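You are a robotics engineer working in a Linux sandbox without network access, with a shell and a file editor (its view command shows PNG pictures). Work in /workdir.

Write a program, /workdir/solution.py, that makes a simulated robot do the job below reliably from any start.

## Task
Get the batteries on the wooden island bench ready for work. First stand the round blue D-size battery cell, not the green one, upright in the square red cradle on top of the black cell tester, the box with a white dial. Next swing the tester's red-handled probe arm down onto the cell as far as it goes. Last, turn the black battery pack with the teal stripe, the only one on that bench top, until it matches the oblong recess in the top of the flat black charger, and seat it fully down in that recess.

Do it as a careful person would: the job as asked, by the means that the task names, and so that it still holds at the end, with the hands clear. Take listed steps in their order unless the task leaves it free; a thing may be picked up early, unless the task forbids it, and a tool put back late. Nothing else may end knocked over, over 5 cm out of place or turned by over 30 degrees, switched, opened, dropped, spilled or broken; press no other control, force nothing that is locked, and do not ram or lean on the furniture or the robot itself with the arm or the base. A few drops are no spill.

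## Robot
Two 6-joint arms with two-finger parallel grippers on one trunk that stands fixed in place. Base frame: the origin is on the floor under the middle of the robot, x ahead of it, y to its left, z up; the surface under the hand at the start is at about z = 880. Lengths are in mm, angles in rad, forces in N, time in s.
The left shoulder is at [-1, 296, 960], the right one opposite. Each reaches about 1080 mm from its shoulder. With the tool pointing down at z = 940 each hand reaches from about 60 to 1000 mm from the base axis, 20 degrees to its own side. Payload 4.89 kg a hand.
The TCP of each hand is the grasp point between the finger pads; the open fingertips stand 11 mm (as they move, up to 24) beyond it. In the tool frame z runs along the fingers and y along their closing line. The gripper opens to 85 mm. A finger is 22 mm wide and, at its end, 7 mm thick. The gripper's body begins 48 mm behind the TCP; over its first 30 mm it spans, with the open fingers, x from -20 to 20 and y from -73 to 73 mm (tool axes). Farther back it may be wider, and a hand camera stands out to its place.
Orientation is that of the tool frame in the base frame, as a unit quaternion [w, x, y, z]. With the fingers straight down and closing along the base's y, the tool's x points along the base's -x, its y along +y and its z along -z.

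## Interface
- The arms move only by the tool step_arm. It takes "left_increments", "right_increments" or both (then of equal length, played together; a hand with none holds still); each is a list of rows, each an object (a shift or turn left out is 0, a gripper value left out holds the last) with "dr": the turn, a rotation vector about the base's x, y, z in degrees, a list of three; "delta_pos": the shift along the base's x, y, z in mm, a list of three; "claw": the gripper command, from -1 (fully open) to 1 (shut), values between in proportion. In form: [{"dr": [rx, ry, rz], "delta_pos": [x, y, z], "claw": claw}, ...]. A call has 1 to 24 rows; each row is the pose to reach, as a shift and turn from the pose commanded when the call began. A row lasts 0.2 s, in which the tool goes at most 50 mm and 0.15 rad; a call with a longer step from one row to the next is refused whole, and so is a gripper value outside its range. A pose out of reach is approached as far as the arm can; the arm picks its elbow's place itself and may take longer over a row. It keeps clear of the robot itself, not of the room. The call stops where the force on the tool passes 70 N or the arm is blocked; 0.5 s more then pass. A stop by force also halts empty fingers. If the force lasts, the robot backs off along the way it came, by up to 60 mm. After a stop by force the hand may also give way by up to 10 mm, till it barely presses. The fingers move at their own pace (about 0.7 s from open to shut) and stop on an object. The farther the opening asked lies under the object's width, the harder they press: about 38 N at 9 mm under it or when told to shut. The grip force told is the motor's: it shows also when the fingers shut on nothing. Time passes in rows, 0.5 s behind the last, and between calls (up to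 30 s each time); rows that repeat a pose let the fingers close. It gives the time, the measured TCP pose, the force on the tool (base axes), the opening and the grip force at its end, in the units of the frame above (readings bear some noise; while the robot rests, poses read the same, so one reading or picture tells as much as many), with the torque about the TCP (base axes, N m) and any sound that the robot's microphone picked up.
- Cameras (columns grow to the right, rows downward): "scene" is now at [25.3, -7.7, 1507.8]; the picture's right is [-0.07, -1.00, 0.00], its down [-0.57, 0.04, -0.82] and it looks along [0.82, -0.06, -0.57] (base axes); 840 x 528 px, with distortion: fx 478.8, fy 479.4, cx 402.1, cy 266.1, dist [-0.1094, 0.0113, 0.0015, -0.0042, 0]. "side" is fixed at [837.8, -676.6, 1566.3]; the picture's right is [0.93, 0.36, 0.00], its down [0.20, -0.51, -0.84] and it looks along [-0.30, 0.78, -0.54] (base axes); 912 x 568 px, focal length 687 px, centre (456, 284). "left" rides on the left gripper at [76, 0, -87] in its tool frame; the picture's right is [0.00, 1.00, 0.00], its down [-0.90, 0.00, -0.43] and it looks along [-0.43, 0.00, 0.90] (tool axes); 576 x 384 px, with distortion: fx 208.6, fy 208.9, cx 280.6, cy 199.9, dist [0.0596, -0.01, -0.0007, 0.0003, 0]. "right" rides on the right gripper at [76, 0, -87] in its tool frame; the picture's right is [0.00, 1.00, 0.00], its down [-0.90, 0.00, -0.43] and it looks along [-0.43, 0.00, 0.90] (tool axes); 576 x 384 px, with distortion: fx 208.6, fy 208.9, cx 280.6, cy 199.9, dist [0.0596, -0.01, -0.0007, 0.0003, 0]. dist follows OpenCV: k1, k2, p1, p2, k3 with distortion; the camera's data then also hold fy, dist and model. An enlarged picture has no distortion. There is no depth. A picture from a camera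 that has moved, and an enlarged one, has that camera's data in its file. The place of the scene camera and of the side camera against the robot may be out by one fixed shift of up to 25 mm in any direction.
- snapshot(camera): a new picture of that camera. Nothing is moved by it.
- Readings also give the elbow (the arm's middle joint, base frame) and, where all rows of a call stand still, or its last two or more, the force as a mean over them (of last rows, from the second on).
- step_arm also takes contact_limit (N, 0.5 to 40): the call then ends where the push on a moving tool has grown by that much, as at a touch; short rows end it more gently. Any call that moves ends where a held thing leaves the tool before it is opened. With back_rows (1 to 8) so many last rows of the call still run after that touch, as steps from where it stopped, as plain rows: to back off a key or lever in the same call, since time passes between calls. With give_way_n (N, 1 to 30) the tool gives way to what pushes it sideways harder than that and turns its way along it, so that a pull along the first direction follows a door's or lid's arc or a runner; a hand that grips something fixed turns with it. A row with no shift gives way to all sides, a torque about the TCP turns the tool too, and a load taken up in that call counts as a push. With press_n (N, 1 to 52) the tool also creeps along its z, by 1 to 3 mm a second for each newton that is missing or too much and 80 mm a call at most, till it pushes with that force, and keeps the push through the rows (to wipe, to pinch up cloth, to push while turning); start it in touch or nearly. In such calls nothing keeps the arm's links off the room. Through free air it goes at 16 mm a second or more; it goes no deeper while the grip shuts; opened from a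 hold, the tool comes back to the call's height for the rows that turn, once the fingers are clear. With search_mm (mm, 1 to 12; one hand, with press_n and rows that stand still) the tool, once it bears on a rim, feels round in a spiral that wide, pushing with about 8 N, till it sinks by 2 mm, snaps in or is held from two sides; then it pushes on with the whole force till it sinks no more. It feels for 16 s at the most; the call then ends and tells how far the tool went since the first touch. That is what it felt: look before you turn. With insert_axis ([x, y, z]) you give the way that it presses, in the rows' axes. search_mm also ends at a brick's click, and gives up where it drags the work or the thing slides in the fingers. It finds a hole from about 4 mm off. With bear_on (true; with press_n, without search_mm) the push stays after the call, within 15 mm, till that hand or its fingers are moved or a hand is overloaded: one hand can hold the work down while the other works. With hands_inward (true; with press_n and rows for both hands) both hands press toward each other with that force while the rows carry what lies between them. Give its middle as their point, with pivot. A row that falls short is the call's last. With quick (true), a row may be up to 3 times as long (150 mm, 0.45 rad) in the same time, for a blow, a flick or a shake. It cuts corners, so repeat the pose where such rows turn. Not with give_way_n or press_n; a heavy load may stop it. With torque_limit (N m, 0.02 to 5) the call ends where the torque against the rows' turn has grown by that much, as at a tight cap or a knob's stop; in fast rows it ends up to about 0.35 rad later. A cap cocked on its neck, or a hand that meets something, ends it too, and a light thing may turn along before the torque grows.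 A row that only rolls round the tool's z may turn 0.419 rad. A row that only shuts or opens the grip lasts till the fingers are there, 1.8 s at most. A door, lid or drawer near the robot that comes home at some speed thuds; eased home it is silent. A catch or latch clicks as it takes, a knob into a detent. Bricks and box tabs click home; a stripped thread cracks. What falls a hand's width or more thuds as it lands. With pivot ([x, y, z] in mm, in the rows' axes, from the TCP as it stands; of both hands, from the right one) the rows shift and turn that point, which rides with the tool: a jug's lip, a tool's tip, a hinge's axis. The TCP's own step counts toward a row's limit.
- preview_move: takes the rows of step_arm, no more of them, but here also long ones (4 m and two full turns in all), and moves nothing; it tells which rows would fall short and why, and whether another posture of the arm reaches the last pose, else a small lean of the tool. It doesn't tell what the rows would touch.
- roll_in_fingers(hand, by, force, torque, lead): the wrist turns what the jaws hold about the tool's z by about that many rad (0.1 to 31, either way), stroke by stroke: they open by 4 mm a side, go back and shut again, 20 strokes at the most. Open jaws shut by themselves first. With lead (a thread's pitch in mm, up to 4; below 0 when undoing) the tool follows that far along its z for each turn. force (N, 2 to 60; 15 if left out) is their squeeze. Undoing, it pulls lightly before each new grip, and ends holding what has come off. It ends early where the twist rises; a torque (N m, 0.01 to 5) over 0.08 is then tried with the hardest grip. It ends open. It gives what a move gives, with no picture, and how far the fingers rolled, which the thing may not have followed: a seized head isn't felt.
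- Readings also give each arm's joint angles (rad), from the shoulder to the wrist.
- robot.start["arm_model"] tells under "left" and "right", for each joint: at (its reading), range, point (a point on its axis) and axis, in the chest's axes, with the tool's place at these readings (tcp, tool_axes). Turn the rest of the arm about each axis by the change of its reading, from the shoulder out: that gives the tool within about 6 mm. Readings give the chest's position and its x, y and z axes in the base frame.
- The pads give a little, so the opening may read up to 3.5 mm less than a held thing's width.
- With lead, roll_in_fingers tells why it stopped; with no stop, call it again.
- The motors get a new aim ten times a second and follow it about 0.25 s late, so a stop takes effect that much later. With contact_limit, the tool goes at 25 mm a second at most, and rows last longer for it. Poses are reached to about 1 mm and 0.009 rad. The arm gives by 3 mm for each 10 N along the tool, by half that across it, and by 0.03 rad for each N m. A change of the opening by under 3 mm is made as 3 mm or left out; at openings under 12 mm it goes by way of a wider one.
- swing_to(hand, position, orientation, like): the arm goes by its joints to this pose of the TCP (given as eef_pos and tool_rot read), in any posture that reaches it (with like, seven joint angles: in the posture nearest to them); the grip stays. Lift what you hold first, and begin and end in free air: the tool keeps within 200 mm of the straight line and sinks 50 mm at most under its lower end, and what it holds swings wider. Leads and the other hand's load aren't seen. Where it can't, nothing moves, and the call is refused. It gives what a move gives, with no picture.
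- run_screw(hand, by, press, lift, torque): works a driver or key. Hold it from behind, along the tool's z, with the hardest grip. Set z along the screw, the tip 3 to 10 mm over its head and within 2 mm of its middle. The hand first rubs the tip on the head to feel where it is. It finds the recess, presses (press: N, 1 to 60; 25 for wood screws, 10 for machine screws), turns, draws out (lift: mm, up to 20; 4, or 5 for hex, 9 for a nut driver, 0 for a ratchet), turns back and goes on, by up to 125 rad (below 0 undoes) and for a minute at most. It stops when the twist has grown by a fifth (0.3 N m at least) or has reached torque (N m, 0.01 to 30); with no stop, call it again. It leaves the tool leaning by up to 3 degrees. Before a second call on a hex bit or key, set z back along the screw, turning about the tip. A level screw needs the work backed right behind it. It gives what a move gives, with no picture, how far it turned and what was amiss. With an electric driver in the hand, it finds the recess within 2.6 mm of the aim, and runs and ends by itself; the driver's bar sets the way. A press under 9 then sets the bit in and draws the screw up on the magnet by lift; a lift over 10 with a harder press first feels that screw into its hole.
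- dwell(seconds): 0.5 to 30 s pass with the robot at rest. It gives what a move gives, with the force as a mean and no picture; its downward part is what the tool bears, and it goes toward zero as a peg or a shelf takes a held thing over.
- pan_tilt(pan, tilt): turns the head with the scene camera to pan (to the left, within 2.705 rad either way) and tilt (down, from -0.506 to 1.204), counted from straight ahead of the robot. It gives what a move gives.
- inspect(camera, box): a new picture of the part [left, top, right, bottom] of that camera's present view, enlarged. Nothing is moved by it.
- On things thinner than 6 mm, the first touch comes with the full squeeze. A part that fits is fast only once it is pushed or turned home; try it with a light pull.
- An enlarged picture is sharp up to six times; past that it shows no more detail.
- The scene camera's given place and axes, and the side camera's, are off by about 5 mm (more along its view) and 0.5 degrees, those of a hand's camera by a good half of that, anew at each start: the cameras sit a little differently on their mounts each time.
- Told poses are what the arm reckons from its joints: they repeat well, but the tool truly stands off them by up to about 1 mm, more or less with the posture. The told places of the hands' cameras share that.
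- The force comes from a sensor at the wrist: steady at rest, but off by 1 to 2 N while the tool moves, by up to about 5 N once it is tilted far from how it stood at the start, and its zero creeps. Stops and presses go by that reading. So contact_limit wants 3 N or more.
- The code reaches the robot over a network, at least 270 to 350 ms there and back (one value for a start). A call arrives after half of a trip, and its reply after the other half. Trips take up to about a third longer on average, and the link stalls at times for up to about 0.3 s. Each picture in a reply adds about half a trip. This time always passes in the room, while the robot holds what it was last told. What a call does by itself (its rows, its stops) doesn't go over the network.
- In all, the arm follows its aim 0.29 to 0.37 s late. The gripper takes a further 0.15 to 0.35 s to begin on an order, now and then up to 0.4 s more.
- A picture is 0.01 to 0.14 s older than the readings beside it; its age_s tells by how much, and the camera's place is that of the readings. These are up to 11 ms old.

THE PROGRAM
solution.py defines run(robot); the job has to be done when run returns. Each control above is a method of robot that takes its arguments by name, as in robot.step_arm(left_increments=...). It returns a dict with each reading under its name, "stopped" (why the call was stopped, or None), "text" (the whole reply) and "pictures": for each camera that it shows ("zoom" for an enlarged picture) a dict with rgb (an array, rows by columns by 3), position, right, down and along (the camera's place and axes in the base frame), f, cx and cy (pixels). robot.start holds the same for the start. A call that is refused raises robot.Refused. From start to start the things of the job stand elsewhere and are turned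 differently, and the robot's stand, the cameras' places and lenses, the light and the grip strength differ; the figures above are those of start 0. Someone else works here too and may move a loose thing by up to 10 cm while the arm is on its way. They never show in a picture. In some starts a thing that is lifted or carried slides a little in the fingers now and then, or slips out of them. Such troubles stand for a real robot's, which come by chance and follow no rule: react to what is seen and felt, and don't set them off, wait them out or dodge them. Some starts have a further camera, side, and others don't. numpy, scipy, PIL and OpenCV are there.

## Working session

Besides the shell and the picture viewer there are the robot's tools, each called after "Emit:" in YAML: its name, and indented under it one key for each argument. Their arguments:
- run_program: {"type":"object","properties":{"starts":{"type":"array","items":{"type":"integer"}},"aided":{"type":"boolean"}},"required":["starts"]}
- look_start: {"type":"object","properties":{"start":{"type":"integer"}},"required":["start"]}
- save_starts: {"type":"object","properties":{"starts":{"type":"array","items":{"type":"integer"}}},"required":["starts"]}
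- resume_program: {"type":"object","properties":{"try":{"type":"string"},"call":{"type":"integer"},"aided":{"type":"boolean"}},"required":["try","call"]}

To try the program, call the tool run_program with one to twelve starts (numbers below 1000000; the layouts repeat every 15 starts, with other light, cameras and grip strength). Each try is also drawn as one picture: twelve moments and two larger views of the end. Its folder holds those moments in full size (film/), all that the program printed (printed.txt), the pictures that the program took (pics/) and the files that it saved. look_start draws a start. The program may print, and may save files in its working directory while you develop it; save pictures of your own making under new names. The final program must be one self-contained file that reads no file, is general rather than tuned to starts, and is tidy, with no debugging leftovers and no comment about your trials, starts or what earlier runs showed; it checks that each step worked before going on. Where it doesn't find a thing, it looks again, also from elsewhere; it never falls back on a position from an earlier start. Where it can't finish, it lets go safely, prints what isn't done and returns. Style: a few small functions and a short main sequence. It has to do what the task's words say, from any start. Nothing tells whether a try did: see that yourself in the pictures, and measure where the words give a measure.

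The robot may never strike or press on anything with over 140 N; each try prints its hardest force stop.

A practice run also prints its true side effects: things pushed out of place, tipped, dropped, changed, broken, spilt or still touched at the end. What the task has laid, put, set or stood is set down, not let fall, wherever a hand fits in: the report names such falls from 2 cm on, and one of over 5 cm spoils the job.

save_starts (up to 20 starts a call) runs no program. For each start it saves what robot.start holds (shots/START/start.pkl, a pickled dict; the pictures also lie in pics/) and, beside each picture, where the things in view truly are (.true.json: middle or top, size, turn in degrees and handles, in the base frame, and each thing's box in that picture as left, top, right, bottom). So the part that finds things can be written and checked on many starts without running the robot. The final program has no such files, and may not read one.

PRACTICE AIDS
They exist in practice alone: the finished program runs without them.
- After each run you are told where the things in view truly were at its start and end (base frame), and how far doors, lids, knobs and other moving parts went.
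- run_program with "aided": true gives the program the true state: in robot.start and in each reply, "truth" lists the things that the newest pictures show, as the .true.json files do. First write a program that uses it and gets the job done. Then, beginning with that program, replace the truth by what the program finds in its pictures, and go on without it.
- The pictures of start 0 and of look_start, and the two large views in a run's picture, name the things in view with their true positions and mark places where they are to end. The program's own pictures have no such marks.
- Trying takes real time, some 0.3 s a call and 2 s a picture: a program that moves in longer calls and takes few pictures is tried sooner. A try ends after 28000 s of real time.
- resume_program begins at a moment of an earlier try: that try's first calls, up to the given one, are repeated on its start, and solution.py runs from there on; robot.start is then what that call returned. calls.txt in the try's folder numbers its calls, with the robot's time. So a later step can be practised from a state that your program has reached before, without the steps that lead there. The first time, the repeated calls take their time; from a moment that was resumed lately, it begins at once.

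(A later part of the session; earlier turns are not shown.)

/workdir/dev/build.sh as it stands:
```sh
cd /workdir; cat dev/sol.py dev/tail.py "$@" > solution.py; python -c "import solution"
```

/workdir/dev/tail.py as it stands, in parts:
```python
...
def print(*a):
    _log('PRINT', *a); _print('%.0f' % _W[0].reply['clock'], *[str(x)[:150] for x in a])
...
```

View /tmp/a.png

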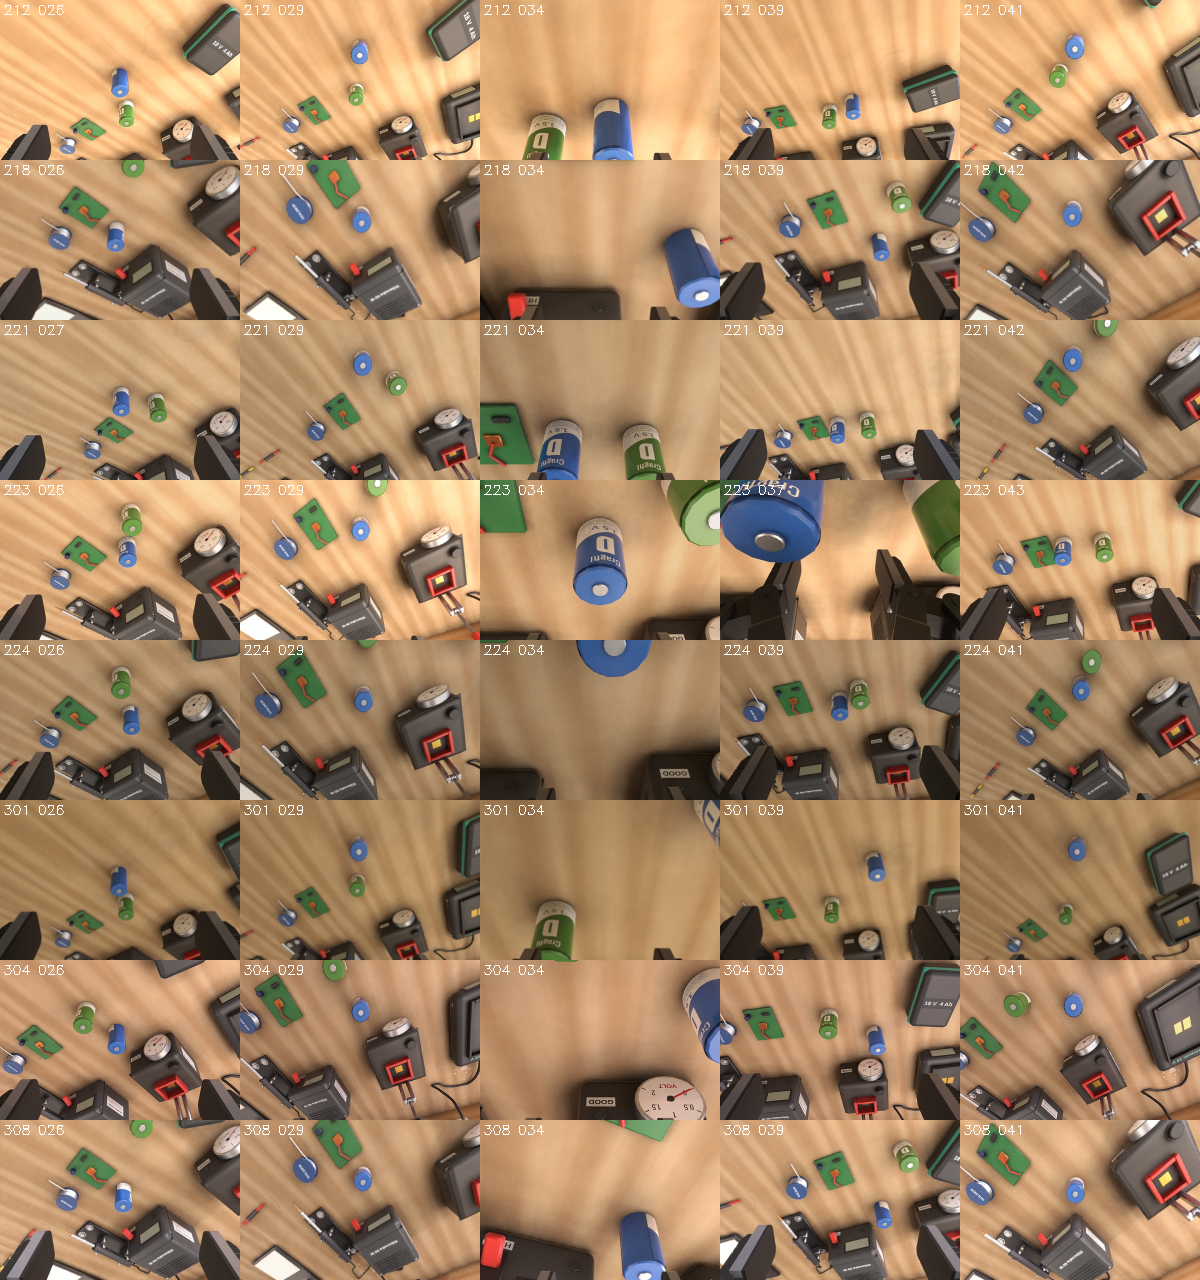

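Emit:
run_program:
  starts: [5004,5005,5006,5007,5008,5009,71010,71011,71012,71013,71014,71015]
  aided: false

```text
start 5004: the program ran to its end; ended at 150 s after 94 calls; force stops 0; side effects: none; picture: runs/024_start5004/film.png
truly, at the start (base frame, mm): blue d cell middle [629.0, 5.0, 910.0], turned 91.0 degrees; cell tester cradle top [859.0, 11.0, 955.0], turned -45.0 degrees; cell tester probe middle [888.0, 40.0, 1100.0], turned to 0.0 degrees (shut 0.0, open 90.0); battery pack middle [576.0, -88.0, 906.0], turned 119.0 degrees; charger dock top [712.0, 147.0, 920.0], turned -45.0 degrees
truly, at the end (base frame, mm): blue d cell middle [859.0, 11.0, 985.0], turned 120.0 degrees; cell tester cradle top [859.0, 11.0, 955.0], turned -45.0 degrees; cell tester probe middle [830.0, -18.0, 1019.0], turned to 89.3 degrees (shut 0.0, open 90.0); battery pack middle [712.0, 147.0, 946.0], turned 135.0 degrees; charger dock top [712.0, 147.0, 920.0], turned -45.0 degrees; cell test button middle [799.0, 0.0, 962.0], slid to -0.0 (shut 0.0, open 5.0); cell tester middle [847.0, -1.0, 952.0], turned -45.0 degrees; green d cell middle [746.0, -173.0, 910.0], turned -45.0 degrees; soldering station middle [1029.0, -131.0, 927.0], turned -45.0 degrees; pack charger middle [718.0, 152.0, 906.0], turned -45.0 degrees; soldering station switch middle [999.0, -211.0, 919.0], turned to -0.0 degrees (shut 0.0, open 50.0); pack charger plug middle [937.0, 244.0, 1010.0], turned -45.0 degrees; trailer lamp board middle [845.0, -272.0, 889.0], turned -45.0 degrees; pack charger cord middle [870.0, 215.0, 919.0]; reel of solder wire middle [892.0, -343.0, 894.0], turned -140.0 degrees; soldering iron middle [1044.0, -285.0, 920.0], turned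 -45.0 degrees
truly, parts that move: cell tester probe turns from 0 (shut) to 90 (open) degrees: 0 at the start, 0 to 89.3 on the way, 89.3 at the end; cell test button slides from 0 (shut) to 5 (open) mm: -0 at the start, -0 to -0 on the way, -0 at the end; batteries drawer slides from 0 (shut) to 336 (open) mm: 0 at the start, 0 to 0 on the way, 0 at the end; soldering station switch turns from 0 (shut) to 50 (open) degrees: -0 at the start, -0 to -0 on the way, -0 at the end

start 5005: the program ran to its end; ended at 195 s after 112 calls; force stops 0; side effects: none; picture: runs/024_start5005/film.png
truly, at the start (base frame, mm): blue d cell middle [688.0, -257.0, 910.0], turned -46.0 degrees; cell tester cradle top [824.0, -25.0, 955.0], turned -45.0 degrees; cell tester probe middle [853.0, 4.0, 1100.0], turned to 0.0 degrees (shut 0.0, open 90.0); battery pack middle [600.0, -86.0, 906.0], turned -23.0 degrees; charger dock top [677.0, 111.0, 920.0], turned -45.0 degrees
truly, at the end (base frame, mm): blue d cell middle [824.0, -25.0, 985.0], turned 4.0 degrees; cell tester cradle top [824.0, -25.0, 955.0], turned -45.0 degrees; cell tester probe middle [795.0, -54.0, 1019.0], turned to 89.3 degrees (shut 0.0, open 90.0); battery pack middle [676.0, 111.0, 946.0], turned -45.0 degrees; charger dock top [677.0, 111.0, 920.0], turned -45.0 degrees; cell test button middle [764.0, -35.0, 962.0], slid to -0.0 (shut 0.0, open 5.0); cell tester middle [812.0, -37.0, 952.0], turned -45.0 degrees; green d cell middle [711.0, -208.0, 910.0], turned -45.0 degrees; soldering station middle [994.0, -166.0, 927.0], turned -45.0 degrees; pack charger middle [682.0, 117.0, 906.0], turned -45.0 degrees; soldering station switch middle [964.0, -246.0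, 919.0], turned to -0.0 degrees (shut 0.0, open 50.0); pack charger plug middle [902.0, 209.0, 1010.0], turned -45.0 degrees; trailer lamp board middle [810.0, -307.0, 889.0], turned -45.0 degrees; pack charger cord middle [835.0, 180.0, 919.0]; reel of solder wire middle [857.0, -379.0, 894.0], turned -140.0 degrees; soldering iron middle [1008.0, -321.0, 920.0], turned -45.0 degrees
truly, parts that move: cell tester probe turns from 0 (shut) to 90 (open) degrees: 0 at the start, 0 to 89.5 on the way, 89.3 at the end; cell test button slides from 0 (shut) to 5 (open) mm: -0 at the start, -0 to -0 on the way, -0 at the end; batteries drawer slides from 0 (shut) to 336 (open) mm: 0 at the start, 0 to 0 on the way, 0 at the end; soldering station switch turns from 0 (shut) to 50 (open) degrees: -0 at the start, -0 to -0 on the way, -0 at the end; wire drawer slides from 0 (shut) to 336 (open) mm: 0 at the start, 0 to 0 on the way, 0 at the end
Starting over: the blue cell is not in the fingers

start 5006: the program ran to its end; ended at 157 s after 94 calls; force stops 0; side effects: none; picture: runs/024_start5006/film.png
truly, at the start (base frame, mm): blue d cell middle [690.0, -283.0, 910.0], turned -36.0 degrees; cell tester cradle top [824.0, -25.0, 955.0], turned -45.0 degrees; cell tester probe middle [853.0, 4.0, 1100.0], turned to 0.0 degrees (shut 0.0, open 90.0); battery pack middle [566.0, -2.0, 906.0], turned 90.0 degrees; charger dock top [677.0, 111.0, 920.0], turned -45.0 degrees
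truly, at the end (base frame, mm): blue d cell middle [825.0, -24.0, 985.0], turned -36.0 degrees; cell tester cradle top [824.0, -25.0, 955.0], turned -45.0 degrees; cell tester probe middle [795.0, -54.0, 1019.0], turned to 89.2 degrees (shut 0.0, open 90.0); battery pack middle [677.0, 111.0, 946.0], turned 135.0 degrees; charger dock top [677.0, 111.0, 920.0], turned -45.0 degrees; cell test button middle [764.0, -35.0, 962.0], slid to -0.0 (shut 0.0, open 5.0); cell tester middle [812.0, -37.0, 952.0], turned -45.0 degrees; green d cell middle [711.0, -208.0, 910.0], turned -45.0 degrees; soldering station middle [994.0, -166.0, 927.0], turned -45.0 degrees; pack charger middle [682.0, 117.0, 906.0], turned -45.0 degrees; soldering station switch middle [964.0, -246.0, 919.0], turned to -0.0 degrees (shut 0.0, open 50.0); pack charger plug middle [902.0, 209.0, 1010.0], turned -45.0 degrees; trailer lamp board middle [810.0, -307.0, 889.0], turned -45.0 degrees; pack charger cord middle [835.0, 180.0, 919.0]; reel of solder wire middle [857.0, -379.0, 894.0], turned -140.0 degrees; soldering iron middle [1008.0, -321.0, 920.0], turned -45.0 degrees
truly, parts that move: cell tester probe turns from 0 (shut) to 90 (open) degrees: 0 at the start, 0 to 89.4 on the way, 89.2 at the end; cell test button slides from 0 (shut) to 5 (open) mm: -0 at the start, -0 to -0 on the way, -0 at the end; batteries drawer slides from 0 (shut) to 336 (open) mm: 0 at the start, 0 to 0 on the way, 0 at the end; soldering station switch turns from 0 (shut) to 50 (open) degrees: -0 at the start, -0 to -0 on the way, -0 at the end

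start 5007: the program ran to its end; ended at 166 s after 104 calls; force stops 0; side effects: none; picture: runs/024_start5007/film.png
truly, at the start (base frame, mm): blue d cell middle [769.0, -191.0, 910.0], turned 130.0 degrees; cell tester cradle top [824.0, -25.0, 955.0], turned -45.0 degrees; cell tester probe middle [853.0, 4.0, 1100.0], turned to 0.0 degrees (shut 0.0, open 90.0); battery pack middle [578.0, -34.0, 906.0], turned 143.0 degrees; charger dock top [677.0, 111.0, 920.0], turned -45.0 degrees
truly, at the end (base frame, mm): blue d cell middle [824.0, -25.0, 985.0], turned 82.0 degrees; cell tester cradle top [824.0, -25.0, 955.0], turned -45.0 degrees; cell tester probe middle [795.0, -54.0, 1019.0], turned to 89.3 degrees (shut 0.0, open 90.0); battery pack middle [676.0, 112.0, 946.0], turned 135.0 degrees; charger dock top [677.0, 111.0, 920.0], turned -45.0 degrees; cell test button middle [764.0, -35.0, 962.0], slid to -0.0 (shut 0.0, open 5.0); cell tester middle [812.0, -37.0, 952.0], turned -45.0 degrees; green d cell middle [711.0, -208.0, 910.0], turned -45.0 degrees; soldering station middle [994.0, -166.0, 927.0], turned -45.0 degrees; pack charger middle [682.0, 117.0, 906.0], turned -45.0 degrees; soldering station switch middle [964.0, -246.0, 919.0], turned to -0.0 degrees (shut 0.0, open 50.0); pack charger plug middle [902.0, 209.0, 1010.0], turned -45.0 degrees; trailer lamp board middle [810.0, -307.0, 889.0], turned -45.0 degrees; pack charger cord middle [835.0, 180.0, 919.0]; reel of solder wire middle [857.0, -379.0, 894.0], turned -140.0 degrees; soldering iron middle [1008.0, -321.0, 920.0], turned -45.0 degrees
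truly, parts that move: cell tester probe turns from 0 (shut) to 90 (open) degrees: 0 at the start, 0 to 89.4 on the way, 89.3 at the end; cell test button slides from 0 (shut) to 5 (open) mm: -0 at the start, -0 to -0 on the way, -0 at the end; batteries drawer slides from 0 (shut) to 336 (open) mm: 0 at the start, 0 to 0 on the way, 0 at the end; soldering station switch turns from 0 (shut) to 50 (open) degrees: -0 at the start, -0 to -0 on the way, -0 at the end
Starting over: the blue cell is not where it should be

start 5008: the program ran to its end; ended at 183 s after 111 calls; force stops 0; side effects: none; picture: runs/024_start5008/film.png
truly, at the start (base frame, mm): blue d cell middle [783.0, -216.0, 910.0], turned -57.0 degrees; cell tester cradle top [824.0, -25.0, 955.0], turned -45.0 degrees; cell tester probe middle [853.0, 4.0, 1100.0], turned to 0.0 degrees (shut 0.0, open 90.0); battery pack middle [513.0, -120.0, 906.0], turned 98.0 degrees; charger dock top [677.0, 111.0, 920.0], turned -45.0 degrees
truly, at the end (base frame, mm): blue d cell middle [825.0, -24.0, 985.0], turned -58.0 degrees; cell tester cradle top [824.0, -25.0, 955.0], turned -45.0 degrees; cell tester probe middle [795.0, -54.0, 1019.0], turned to 89.2 degrees (shut 0.0, open 90.0); battery pack middle [677.0, 111.0, 946.0], turned 135.0 degrees; charger dock top [677.0, 111.0, 920.0], turned -45.0 degrees; cell test button middle [764.0, -35.0, 962.0], slid to -0.0 (shut 0.0, open 5.0); cell tester middle [812.0, -37.0, 952.0], turned -45.0 degrees; green d cell middle [711.0, -208.0, 910.0], turned -45.0 degrees; soldering station middle [994.0, -166.0, 927.0], turned -45.0 degrees; pack charger middle [682.0, 117.0, 906.0], turned -45.0 degrees; soldering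 station switch middle [964.0, -246.0, 919.0], turned to -0.0 degrees (shut 0.0, open 50.0); trailer lamp board middle [810.0, -307.0, 889.0], turned -45.0 degrees; pack charger plug middle [902.0, 209.0, 1010.0], turned -45.0 degrees; pack charger cord middle [835.0, 180.0, 919.0]; reel of solder wire middle [857.0, -379.0, 894.0], turned -140.0 degrees; soldering iron middle [1008.0, -321.0, 920.0], turned -45.0 degrees
truly, parts that move: cell tester probe turns from 0 (shut) to 90 (open) degrees: 0 at the start, 0 to 89.4 on the way, 89.2 at the end; cell test button slides from 0 (shut) to 5 (open) mm: -0 at the start, -0 to -0 on the way, -0 at the end; batteries drawer slides from 0 (shut) to 336 (open) mm: 0 at the start, 0 to 0 on the way, 0 at the end; soldering station switch turns from 0 (shut) to 50 (open) degrees: -0 at the start, -0 to -0 on the way, -0 at the end
Starting over: stopped in row 8 (right hand): the held thing left the tool; the commanded pose is now the measured one

start 5009: the program ran to its end; ended at 200 s after 131 calls; force stops 0; side effects: none; picture: runs/024_start5009/film.png
truly, at the start (base frame, mm): blue d cell middle [798.0, -186.0, 910.0], turned 9.0 degrees; cell tester cradle top [824.0, -25.0, 955.0], turned -45.0 degrees; cell tester probe middle [853.0, 4.0, 1100.0], turned to 0.0 degrees (shut 0.0, open 90.0); battery pack middle [603.0, -70.0, 906.0], turned 101.0 degrees; charger dock top [677.0, 111.0, 920.0], turned -45.0 degrees
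truly, at the end (base frame, mm): blue d cell middle [826.0, -25.0, 985.0], turned 27.0 degrees; cell tester cradle top [824.0, -24.0, 955.0], turned -45.0 degrees; cell tester probe middle [795.0, -54.0, 1019.0], turned to 89.3 degrees (shut 0.0, open 90.0); battery pack middle [677.0, 111.0, 946.0], turned 135.0 degrees; charger dock top [677.0, 111.0, 920.0], turned -45.0 degrees; cell test button middle [764.0, -35.0, 962.0], slid to -0.0 (shut 0.0, open 5.0); cell tester middle [812.0, -36.0, 952.0], turned -45.0 degrees; green d cell middle [711.0, -208.0, 910.0], turned -45.0 degrees; soldering station middle [994.0, -166.0, 927.0], turned -45.0 degrees; pack charger middle [682.0, 117.0, 906.0], turned -45.0 degrees; soldering station switch middle [964.0, -246.0, 919.0], turned to -0.0 degrees (shut 0.0, open 50.0); trailer lamp board middle [810.0, -307.0, 889.0], turned -45.0 degrees; pack charger plug middle [902.0, 209.0, 1010.0], turned -45.0 degrees; pack charger cord middle [835.0, 180.0, 919.0]; reel of solder wire middle [857.0, -379.0, 894.0], turned -140.0 degrees; soldering iron middle [1008.0, -321.0, 920.0], turned -45.0 degrees
truly, parts that move: cell tester probe turns from 0 (shut) to 90 (open) degrees: 0 at the start, 0 to 89.4 on the way, 89.3 at the end; cell test button slides from 0 (shut) to 5 (open) mm: -0 at the start, -0 to -0 on the way, -0 at the end; batteries drawer slides from 0 (shut) to 336 (open) mm: 0 at the start, 0 to 0 on the way, 0 at the end; soldering station switch turns from 0 (shut) to 50 (open) degrees: -0 at the start, -0 to -0 on the way, -0 at the end
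Starting over: the blue cell is not where it should be

start 71010: the program ran to its end; ended at 158 s after 94 calls; force stops 0; side effects: none; picture: runs/024_start71010/film.png
truly, at the start (base frame, mm): blue d cell middle [610.0, -211.0, 910.0], turned -36.0 degrees; cell tester cradle top [824.0, -25.0, 955.0], turned -45.0 degrees; cell tester probe middle [853.0, 4.0, 1100.0], turned to 0.0 degrees (shut 0.0, open 90.0); battery pack middle [525.0, -98.0, 906.0], turned -172.0 degrees; charger dock top [677.0, 111.0, 920.0], turned -45.0 degrees
truly, at the end (base frame, mm): blue d cell middle [825.0, -24.0, 985.0], turned -27.0 degrees; cell tester cradle top [824.0, -25.0, 955.0], turned -45.0 degrees; cell tester probe middle [795.0, -54.0, 1019.0], turned to 89.2 degrees (shut 0.0, open 90.0); battery pack middle [677.0, 112.0, 946.0], turned 135.0 degrees; charger dock top [677.0, 111.0, 920.0], turned -45.0 degrees; cell test button middle [764.0, -35.0, 962.0], slid to -0.0 (shut 0.0, open 5.0); cell tester middle [812.0, -37.0, 952.0], turned -45.0 degrees; green d cell middle [711.0, -209.0, 910.0], turned -45.0 degrees; soldering station middle [993.0, -166.0, 927.0], turned -45.0 degrees; pack charger middle [682.0, 117.0, 906.0], turned -45.0 degrees; soldering station switch middle [964.0, -247.0, 919.0], turned to -0.0 degrees (shut 0.0, open 50.0); pack charger plug middle [902.0, 209.0, 1010.0], turned -45.0 degrees; trailer lamp board middle [810.0, -308.0, 889.0], turned -45.0 degrees; pack charger cord middle [835.0, 180.0, 919.0]; reel of solder wire middle [857.0, -379.0, 894.0], turned -140.0 degrees; soldering iron middle [1008.0, -321.0, 920.0], turned -45.0 degrees
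truly, parts that move: cell tester probe turns from 0 (shut) to 90 (open) degrees: 0 at the start, 0 to 89.4 on the way, 89.2 at the end; cell test button slides from 0 (shut) to 5 (open) mm: -0 at the start, -0 to -0 on the way, -0 at the end; batteries drawer slides from 0 (shut) to 336 (open) mm: 0 at the start, 0 to 0 on the way, 0 at the end; soldering station switch turns from 0 (shut) to 50 (open) degrees: -0 at the start, -0 to -0 on the way, -0 at the end

start 71011: the program ran to its end; ended at 169 s after 106 calls; force stops 0; side effects: none; picture: runs/024_start71011/film.png
truly, at the start (base frame, mm): blue d cell middle [637.0, -228.0, 910.0], turned 40.0 degrees; cell tester cradle top [824.0, -25.0, 955.0], turned -45.0 degrees; cell tester probe middle [853.0, 4.0, 1100.0], turned to 0.0 degrees (shut 0.0, open 90.0); battery pack middle [554.0, 2.0, 906.0], turned 131.0 degrees; charger dock top [677.0, 111.0, 920.0], turned -45.0 degrees
truly, at the end (base frame, mm): blue d cell middle [822.0, -25.0, 985.0], turned 36.0 degrees; cell tester cradle top [824.0, -25.0, 955.0], turned -45.0 degrees; cell tester probe middle [795.0, -54.0, 1019.0], turned to 89.3 degrees (shut 0.0, open 90.0); battery pack middle [676.0, 111.0, 946.0], turned 135.0 degrees; charger dock top [677.0, 111.0, 920.0], turned -45.0 degrees; cell test button middle [764.0, -35.0, 962.0], slid to -0.0 (shut 0.0, open 5.0); cell tester middle [812.0, -37.0, 952.0], turned -45.0 degrees; green d cell middle [711.0, -208.0, 910.0], turned -45.0 degrees; soldering station middle [994.0, -166.0, 927.0], turned -45.0 degrees; pack charger middle [682.0, 117.0, 906.0], turned -45.0 degrees; soldering station switch middle [964.0, -246.0, 919.0], turned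 to -0.0 degrees (shut 0.0, open 50.0); trailer lamp board middle [810.0, -307.0, 889.0], turned -45.0 degrees; pack charger plug middle [902.0, 209.0, 1010.0], turned -45.0 degrees; pack charger cord middle [835.0, 180.0, 919.0]; reel of solder wire middle [857.0, -379.0, 894.0], turned -140.0 degrees; soldering iron middle [1008.0, -321.0, 920.0], turned -45.0 degrees
truly, parts that move: cell tester probe turns from 0 (shut) to 90 (open) degrees: 0 at the start, 0 to 89.5 on the way, 89.3 at the end; cell test button slides from 0 (shut) to 5 (open) mm: -0 at the start, -0 to -0 on the way, -0 at the end; batteries drawer slides from 0 (shut) to 336 (open) mm: 0 at the start, 0 to 0 on the way, 0 at the end; soldering station switch turns from 0 (shut) to 50 (open) degrees: -0 at the start, -0 to -0 on the way, -0 at the end
Starting over: the blue cell is not where it should be

start 71012: the program ran to its end; ended at 166 s after 104 calls; force stops 0; side effects: none; picture: runs/024_start71012/film.png
truly, at the start (base frame, mm): blue d cell middle [583.0, -262.0, 910.0], turned 56.0 degrees; cell tester cradle top [788.0, -60.0, 955.0], turned -45.0 degrees; cell tester probe middle [817.0, -31.0, 1100.0], turned to 0.0 degrees (shut 0.0, open 90.0); battery pack middle [486.0, -91.0, 906.0], turned 59.0 degrees; charger dock top [641.0, 76.0, 920.0], turned -45.0 degrees; green d cell middle [675.0, -244.0, 910.0], turned -45.0 degrees
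truly, at the end (base frame, mm): blue d cell middle [789.0, -60.0, 985.0], turned 53.0 degrees; cell tester cradle top [788.0, -60.0, 955.0], turned -45.0 degrees; cell tester probe middle [759.0, -89.0, 1019.0], turned to 89.3 degrees (shut 0.0, open 90.0); battery pack middle [641.0, 76.0, 946.0], turned 135.0 degrees; charger dock top [641.0, 76.0, 920.0], turned -45.0 degrees; cell test button middle [728.0, -71.0, 962.0], slid to -0.0 (shut 0.0, open 5.0); cell tester middle [776.0, -72.0, 952.0], turned -45.0 degrees; green d cell middle [675.0, -244.0, 910.0], turned -45.0 degrees; soldering station middle [958.0, -202.0, 927.0], turned -45.0 degrees; pack charger middle [647.0, 81.0, 906.0], turned -45.0 degrees; soldering station switch middle [929.0, -282.0, 919.0], turned to -0.0 degrees (shut 0.0, open 50.0); trailer lamp board middle [774.0, -343.0, 889.0], turned -45.0 degrees; pack charger plug middle [867.0, 174.0, 1010.0], turned -45.0 degrees; pack charger cord middle [799.0, 144.0, 919.0]; reel of solder wire middle [821.0, -414.0, 894.0], turned -140.0 degrees; soldering iron middle [973.0, -356.0, 920.0], turned -45.0 degrees
truly, parts that move: cell tester probe turns from 0 (shut) to 90 (open) degrees: 0 at the start, 0 to 89.4 on the way, 89.3 at the end; cell test button slides from 0 (shut) to 5 (open) mm: -0 at the start, -0 to -0 on the way, -0 at the end; batteries drawer slides from 0 (shut) to 336 (open) mm: 0 at the start, 0 to 0 on the way, 0 at the end; soldering station switch turns from 0 (shut) to 50 (open) degrees: -0 at the start, -0 to -0 on the way, -0 at the end
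Starting over: the blue cell is not where it should be

start 71013: the program ran to its end; ended at 172 s after 104 calls; force stops 0; side effects: none; picture: runs/024_start71013/film.png
truly, at the start (base frame, mm): blue d cell middle [744.0, -202.0, 910.0], turned -81.0 degrees; cell tester cradle top [824.0, -95.0, 955.0], turned -45.0 degrees; cell tester probe middle [853.0, -66.0, 1100.0], turned to 0.0 degrees (shut 0.0, open 90.0); battery pack middle [552.0, -161.0, 906.0], turned 21.0 degrees; charger dock top [677.0, 40.0, 920.0], turned -45.0 degrees
truly, at the end (base frame, mm): blue d cell middle [824.0, -95.0, 985.0], turned -71.0 degrees; cell tester cradle top [824.0, -95.0, 955.0], turned -45.0 degrees; cell tester probe middle [795.0, -124.0, 1019.0], turned to 89.3 degrees (shut 0.0, open 90.0); battery pack middle [676.0, 40.0, 946.0], turned -45.0 degrees; charger dock top [677.0, 40.0, 920.0], turned -45.0 degrees; cell test button middle [764.0, -106.0, 962.0], slid to -0.0 (shut 0.0, open 5.0); cell tester middle [812.0, -107.0, 952.0], turned -45.0 degrees; green d cell middle [711.0, -279.0, 910.0], turned -45.0 degrees; soldering station middle [994.0, -237.0, 927.0], turned -45.0 degrees; pack charger middle [682.0, 46.0, 906.0], turned -45.0 degrees; soldering station switch middle [964.0, -317.0, 919.0], turned to -0.0 degrees (shut 0.0, open 50.0); trailer lamp board middle [810.0, -378.0, 889.0], turned -45.0 degrees; pack charger plug middle [902.0, 138.0, 1010.0], turned -45.0 degrees; pack charger cord middle [835.0, 109.0, 919.0]; reel of solder wire middle [857.0, -449.0, 894.0], turned -140.0 degrees; soldering iron middle [1008.0, -392.0, 920.0], turned -45.0 degrees
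truly, parts that move: cell tester probe turns from 0 (shut) to 90 (open) degrees: 0 at the start, 0 to 89.4 on the way, 89.3 at the end; cell test button slides from 0 (shut) to 5 (open) mm: -0 at the start, -0 to -0 on the way, -0 at the end; batteries drawer slides from 0 (shut) to 336 (open) mm: 0 at the start, 0 to 0 on the way, 0 at the end; soldering station switch turns from 0 (shut) to 50 (open) degrees: -0 at the start, -0 to -0 on the way, -0 at the end
Starting over: the battery pack is not where it should be

start 71014: the program ran to its end; ended at 154 s after 94 calls; force stops 0; side effects: none; picture: runs/024_start71014/film.png
truly, at the start (base frame, mm): blue d cell middle [753.0, -145.0, 910.0], turned 58.0 degrees; cell tester cradle top [824.0, -25.0, 955.0], turned -45.0 degrees; cell tester probe middle [853.0, 4.0, 1100.0], turned to 0.0 degrees (shut 0.0, open 90.0); battery pack middle [552.0, -91.0, 906.0], turned 123.0 degrees; charger dock top [677.0, 111.0, 920.0], turned -45.0 degrees
truly, at the end (base frame, mm): blue d cell middle [825.0, -24.0, 985.0], turned 58.0 degrees; cell tester cradle top [824.0, -25.0, 955.0], turned -45.0 degrees; cell tester probe middle [795.0, -54.0, 1019.0], turned to 89.3 degrees (shut 0.0, open 90.0); battery pack middle [678.0, 112.0, 946.0], turned 135.0 degrees; charger dock top [677.0, 111.0, 920.0], turned -45.0 degrees; cell test button middle [764.0, -35.0, 962.0], slid to -0.0 (shut 0.0, open 5.0); cell tester middle [812.0, -37.0, 952.0], turned -45.0 degrees; green d cell middle [711.0, -209.0, 910.0], turned -45.0 degrees; soldering station middle [993.0, -166.0, 927.0], turned -45.0 degrees; pack charger middle [682.0, 117.0, 906.0], turned -45.0 degrees; soldering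 station switch middle [964.0, -247.0, 919.0], turned to -0.0 degrees (shut 0.0, open 50.0); trailer lamp board middle [810.0, -308.0, 889.0], turned -45.0 degrees; pack charger plug middle [902.0, 209.0, 1010.0], turned -45.0 degrees; pack charger cord middle [835.0, 180.0, 919.0]; reel of solder wire middle [857.0, -379.0, 894.0], turned -140.0 degrees; soldering iron middle [1008.0, -321.0, 920.0], turned -45.0 degrees
truly, parts that move: cell tester probe turns from 0 (shut) to 90 (open) degrees: 0 at the start, 0 to 89.4 on the way, 89.3 at the end; cell test button slides from 0 (shut) to 5 (open) mm: -0 at the start, -0 to -0 on the way, -0 at the end; batteries drawer slides from 0 (shut) to 336 (open) mm: 0 at the start, 0 to 0 on the way, 0 at the end; soldering station switch turns from 0 (shut) to 50 (open) degrees: -0 at the start, -0 to -0 on the way, -0 at the end

start 71015: the program ran to its end; ended at 158 s after 94 calls; force stops 0; side effects: none; picture: runs/024_start71015/film.png
truly, at the start (base frame, mm): blue d cell middle [735.0, -146.0, 910.0], turned -156.0 degrees; cell tester cradle top [824.0, -25.0, 955.0], turned -45.0 degrees; cell tester probe middle [853.0, 4.0, 1100.0], turned to 0.0 degrees (shut 0.0, open 90.0); battery pack middle [487.0, -81.0, 906.0], turned 78.0 degrees; charger dock top [677.0, 111.0, 920.0], turned -45.0 degrees
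truly, at the end (base frame, mm): blue d cell middle [825.0, -25.0, 985.0], turned -145.0 degrees; cell tester cradle top [824.0, -25.0, 955.0], turned -45.0 degrees; cell tester probe middle [795.0, -54.0, 1019.0], turned to 89.3 degrees (shut 0.0, open 90.0); battery pack middle [677.0, 111.0, 946.0], turned 135.0 degrees; charger dock top [677.0, 111.0, 920.0], turned -45.0 degrees; cell test button middle [764.0, -35.0, 962.0], slid to -0.0 (shut 0.0, open 5.0); cell tester middle [812.0, -37.0, 952.0], turned -45.0 degrees; green d cell middle [711.0, -209.0, 910.0], turned -45.0 degrees; soldering station middle [993.0, -166.0, 927.0], turned -45.0 degrees; pack charger middle [682.0, 117.0, 906.0], turned -45.0 degrees; soldering station switch middle [964.0, -247.0, 919.0], turned to -0.0 degrees (shut 0.0, open 50.0); pack charger plug middle [902.0, 209.0, 1010.0], turned -45.0 degrees; trailer lamp board middle [810.0, -308.0, 889.0], turned -45.0 degrees; pack charger cord middle [835.0, 180.0, 919.0]; reel of solder wire middle [857.0, -379.0, 894.0], turned -140.0 degrees; soldering iron middle [1008.0, -321.0, 920.0], turned -45.0 degrees
truly, parts that move: cell tester probe turns from 0 (shut) to 90 (open) degrees: 0 at the start, 0 to 89.4 on the way, 89.3 at the end; cell test button slides from 0 (shut) to 5 (open) mm: -0 at the start, -0 to -0 on the way, -0 at the end; batteries drawer slides from 0 (shut) to 336 (open) mm: 0 at the start, 0 to 0 on the way, 0 at the end; soldering station switch turns from 0 (shut) to 50 (open) degrees: -0 at the start, -0 to -0 on the way, -0 at the end
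```

```bash
cd /workdir && cat > /tmp/m.py <<'E'
import glob, cv2, numpy as np, sys
r,a,b,cols=sys.argv[1],int(sys.argv[2]),int(sys.argv[3]),int(sys.argv[4])
fs=sorted(glob.glob(f'runs/{r}/pics/*_zoom.png'))[a:b]
w=1260//cols; h=w*2//3
ims=[]
for f in fs:
    im=cv2.resize(cv2.imread(f),(w,h),interpolation=cv2.INTER_AREA)
    cv2.putText(im,f.split('/')[-1][:3],(3,14),0,0.45,(255,255,255),1); ims.append(im)
while len(ims)%cols: ims.append(np.zeros_like(ims[0]))
cv2.imwrite(sys.argv[5] if len(sys.argv)>5 else '/tmp/a.png',np.vstack([np.hstack(ims[i:i+cols]) for i in range(0,len(ims),cols)]))
E
python /tmp/m.py 024_start5009 8 38 6; sed -n 28,95p runs/024_start5009/calls.txt | awk '{printf "%s:%s:%s ", $1,$2,substr($4,1,3)}'
```

```text
28:50.9:ste 29:51.3:ins 30:52.8:ste 31:54.4:ste 32:56.1:ste 33:58.3:ste 34:58.7:ins 35:61.9:ste 36:62.3:ins 37:66.3:ste 38:68.1:ste 39:69.5:ste 40:69.8:ins 41:71.2:ste 42:71.5:ins 43:72.9:ste 44:73.3:ins 45:77.5:ste 46:77.9:ins 47:80.4:ste 48:80.8:ins 49:83.0:ste 50:83.4:ins 51:85.4:ste 52:85.8:ins 53:87.6:ste 54:88.0:ins 55:89.4:ste 56:91.5:ste 57:91.8:ins 58:93.4:ste 59:93.7:ins 60:95.1:ste 61:97.6:ste 62:98.0:ins 63:99.5:ste 64:99.9:ins 65:101.2:ste 66:103.6:ste 67:103.9:ins 68:105.5:ste 69:105.9:ins 70:107.3:ste 71:109.2:ste 72:109.6:ins 73:111.2:ste 74:111.6:ins 75:112.9:ste 76:115.4:ste 77:115.8:ins 78:117.7:ste 79:119.0:ste 80:120.7:ste 81:121.1:ins 82:123.8:ste 83:124.2:ins 84:125.7:ste 85:128.2:ste 86:128.6:ins 87:131.2:ste 88:133.1:ste 89:134.5:ste 90:140.1:ste 91:142.3:ste 92:143.7:ste 93:145.8:ste 94:147.4:ste 95:147.8:ins 
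```

View /tmp/a.png

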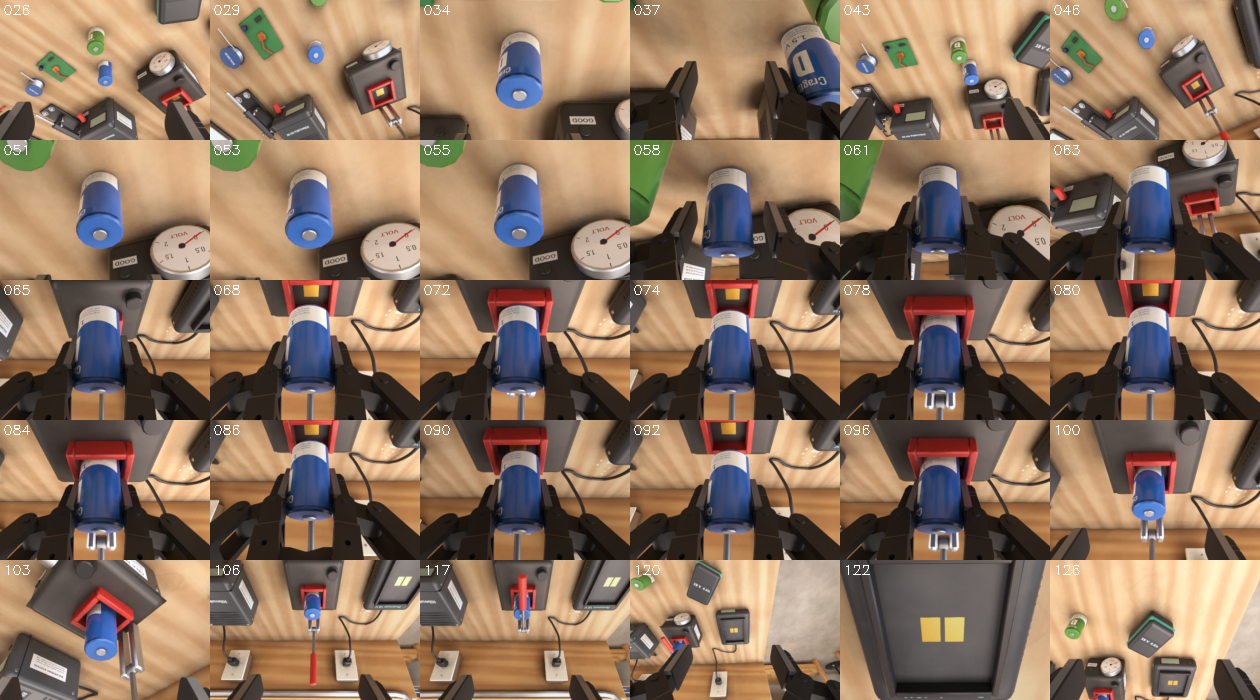

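```bash
cd /workdir && cp solution.py dev/sol_v3.py && sh dev/build.sh && tail -3 solution.py
```

```text
    except Exception: _print(_tb.format_exc()[-600:]); _log(_tb.format_exc())
    finally:
        _log('end'); open('log.txt', 'w').write('\n'.join(_LOG) + '\n'); _pk.dump(_SHOTS, open('shots.pkl', 'wb'))
```

Emit:
run_program:
  starts: [5009]
  aided: true

```text
start 5009: the program ran to its end; ended at 150 s after 94 calls; force stops 0; side effects: none; picture: runs/025_start5009/film.png
truly, at the start (base frame, mm): blue d cell middle [798.0, -186.0, 910.0], turned 9.0 degrees; cell tester cradle top [824.0, -25.0, 955.0], turned -45.0 degrees; cell tester probe middle [853.0, 4.0, 1100.0], turned to 0.0 degrees (shut 0.0, open 90.0); battery pack middle [603.0, -70.0, 906.0], turned 101.0 degrees; charger dock top [677.0, 111.0, 920.0], turned -45.0 degrees
truly, at the end (base frame, mm): blue d cell middle [824.0, -24.0, 985.0], turned 8.0 degrees; cell tester cradle top [824.0, -25.0, 955.0], turned -45.0 degrees; cell tester probe middle [795.0, -54.0, 1019.0], turned to 89.3 degrees (shut 0.0, open 90.0); battery pack middle [677.0, 111.0, 946.0], turned 135.0 degrees; charger dock top [677.0, 111.0, 920.0], turned -45.0 degrees; cell test button middle [764.0, -35.0, 962.0], slid to -0.0 (shut 0.0, open 5.0); cell tester middle [812.0, -37.0, 952.0], turned -45.0 degrees; green d cell middle [711.0, -208.0, 910.0], turned -45.0 degrees; soldering station middle [994.0, -166.0, 927.0], turned -45.0 degrees; pack charger middle [682.0, 117.0, 906.0], turned -45.0 degrees; soldering station switch middle [964.0, -246.0, 919.0], turned to -0.0 degrees (shut 0.0, open 50.0); trailer lamp board middle [810.0, -307.0, 889.0], turned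 -45.0 degrees; pack charger plug middle [902.0, 209.0, 1010.0], turned -45.0 degrees; pack charger cord middle [835.0, 180.0, 919.0]; reel of solder wire middle [857.0, -379.0, 894.0], turned -140.0 degrees; soldering iron middle [1008.0, -321.0, 920.0], turned -45.0 degrees
truly, parts that move: cell tester probe turns from 0 (shut) to 90 (open) degrees: 0 at the start, 0 to 89.4 on the way, 89.3 at the end; cell test button slides from 0 (shut) to 5 (open) mm: -0 at the start, -0 to -0 on the way, -0 at the end; batteries drawer slides from 0 (shut) to 336 (open) mm: 0 at the start, 0 to 0 on the way, 0 at the end; soldering station switch turns from 0 (shut) to 50 (open) degrees: -0 at the start, -0 to -0 on the way, -0 at the end
```

```bash
cd /workdir && cp dev/sol.py solution.py && cat runs/024_start5009/pics/072_zoom.json; echo; cat runs/024_start5009/pics/000_right.json; echo
cat > dev/replay.py <<'E'
"""Replay an unaided try offline from its pictures: python dev/replay.py RUN [module]"""
import sys, glob, json, importlib, cv2, numpy as np
sys.path.insert(0, '/workdir/dev')
S = importlib.import_module(sys.argv[2] if len(sys.argv) > 2 else 'sol')
from scipy.spatial.transform import Rotation
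run = f'/workdir/runs/{sys.argv[1]}'
def load(f):
    j = json.load(open(f[:-4] + '.json')); j['rgb'] = cv2.imread(f)[..., ::-1].copy(); j['n'] = f.split('/')[-1][:3]; return j
files = sorted(glob.glob(run + '/pics/*_zoom.png'))
calls = [l.split()[3] for l in open(run + '/calls.txt')]
lens = load(run + '/pics/000_right.png')
print({k: v for k, v in lens.items() if k != 'rgb'})
E
python dev/replay.py 024_start5009; ls runs/024_start5009; ls shots | head
```

```text
{"position": [746.1, -102.0, 1053.1], "right": [-0.7011, 0.7131, -0.001], "down": [0.4361, 0.4299, 0.7906], "along": [0.5642, 0.5538, -0.6124], "f": 416.5, "cx": 284.5, "cy": 108.8, "age_s": 0.039}
{"position": [274.8, -162.8, 1394.2], "right": [0.0012, 1.0, 0.0006], "down": [0.9021, -0.0014, 0.4314], "along": [0.4314, -0.0001, -0.9021], "f": 208.6, "cx": 280.6, "cy": 199.9, "fy": 208.9, "dist": [0.0596, -0.01, -0.0007, 0.0003, 0], "model": "radial", "age_s": 0.042}
{'position': [274.8, -162.8, 1394.2], 'right': [0.0012, 1.0, 0.0006], 'down': [0.9021, -0.0014, 0.4314], 'along': [0.4314, -0.0001, -0.9021], 'f': 208.6, 'cx': 280.6, 'cy': 199.9, 'fy': 208.9, 'dist': [0.0596, -0.01, -0.0007, 0.0003, 0], 'model': 'radial', 'age_s': 0.042, 'n': '000'}
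calls.txt
film
film.png
pics
printed.txt
solution.py
0
1
10
11
12
13
14
15
16
17
```

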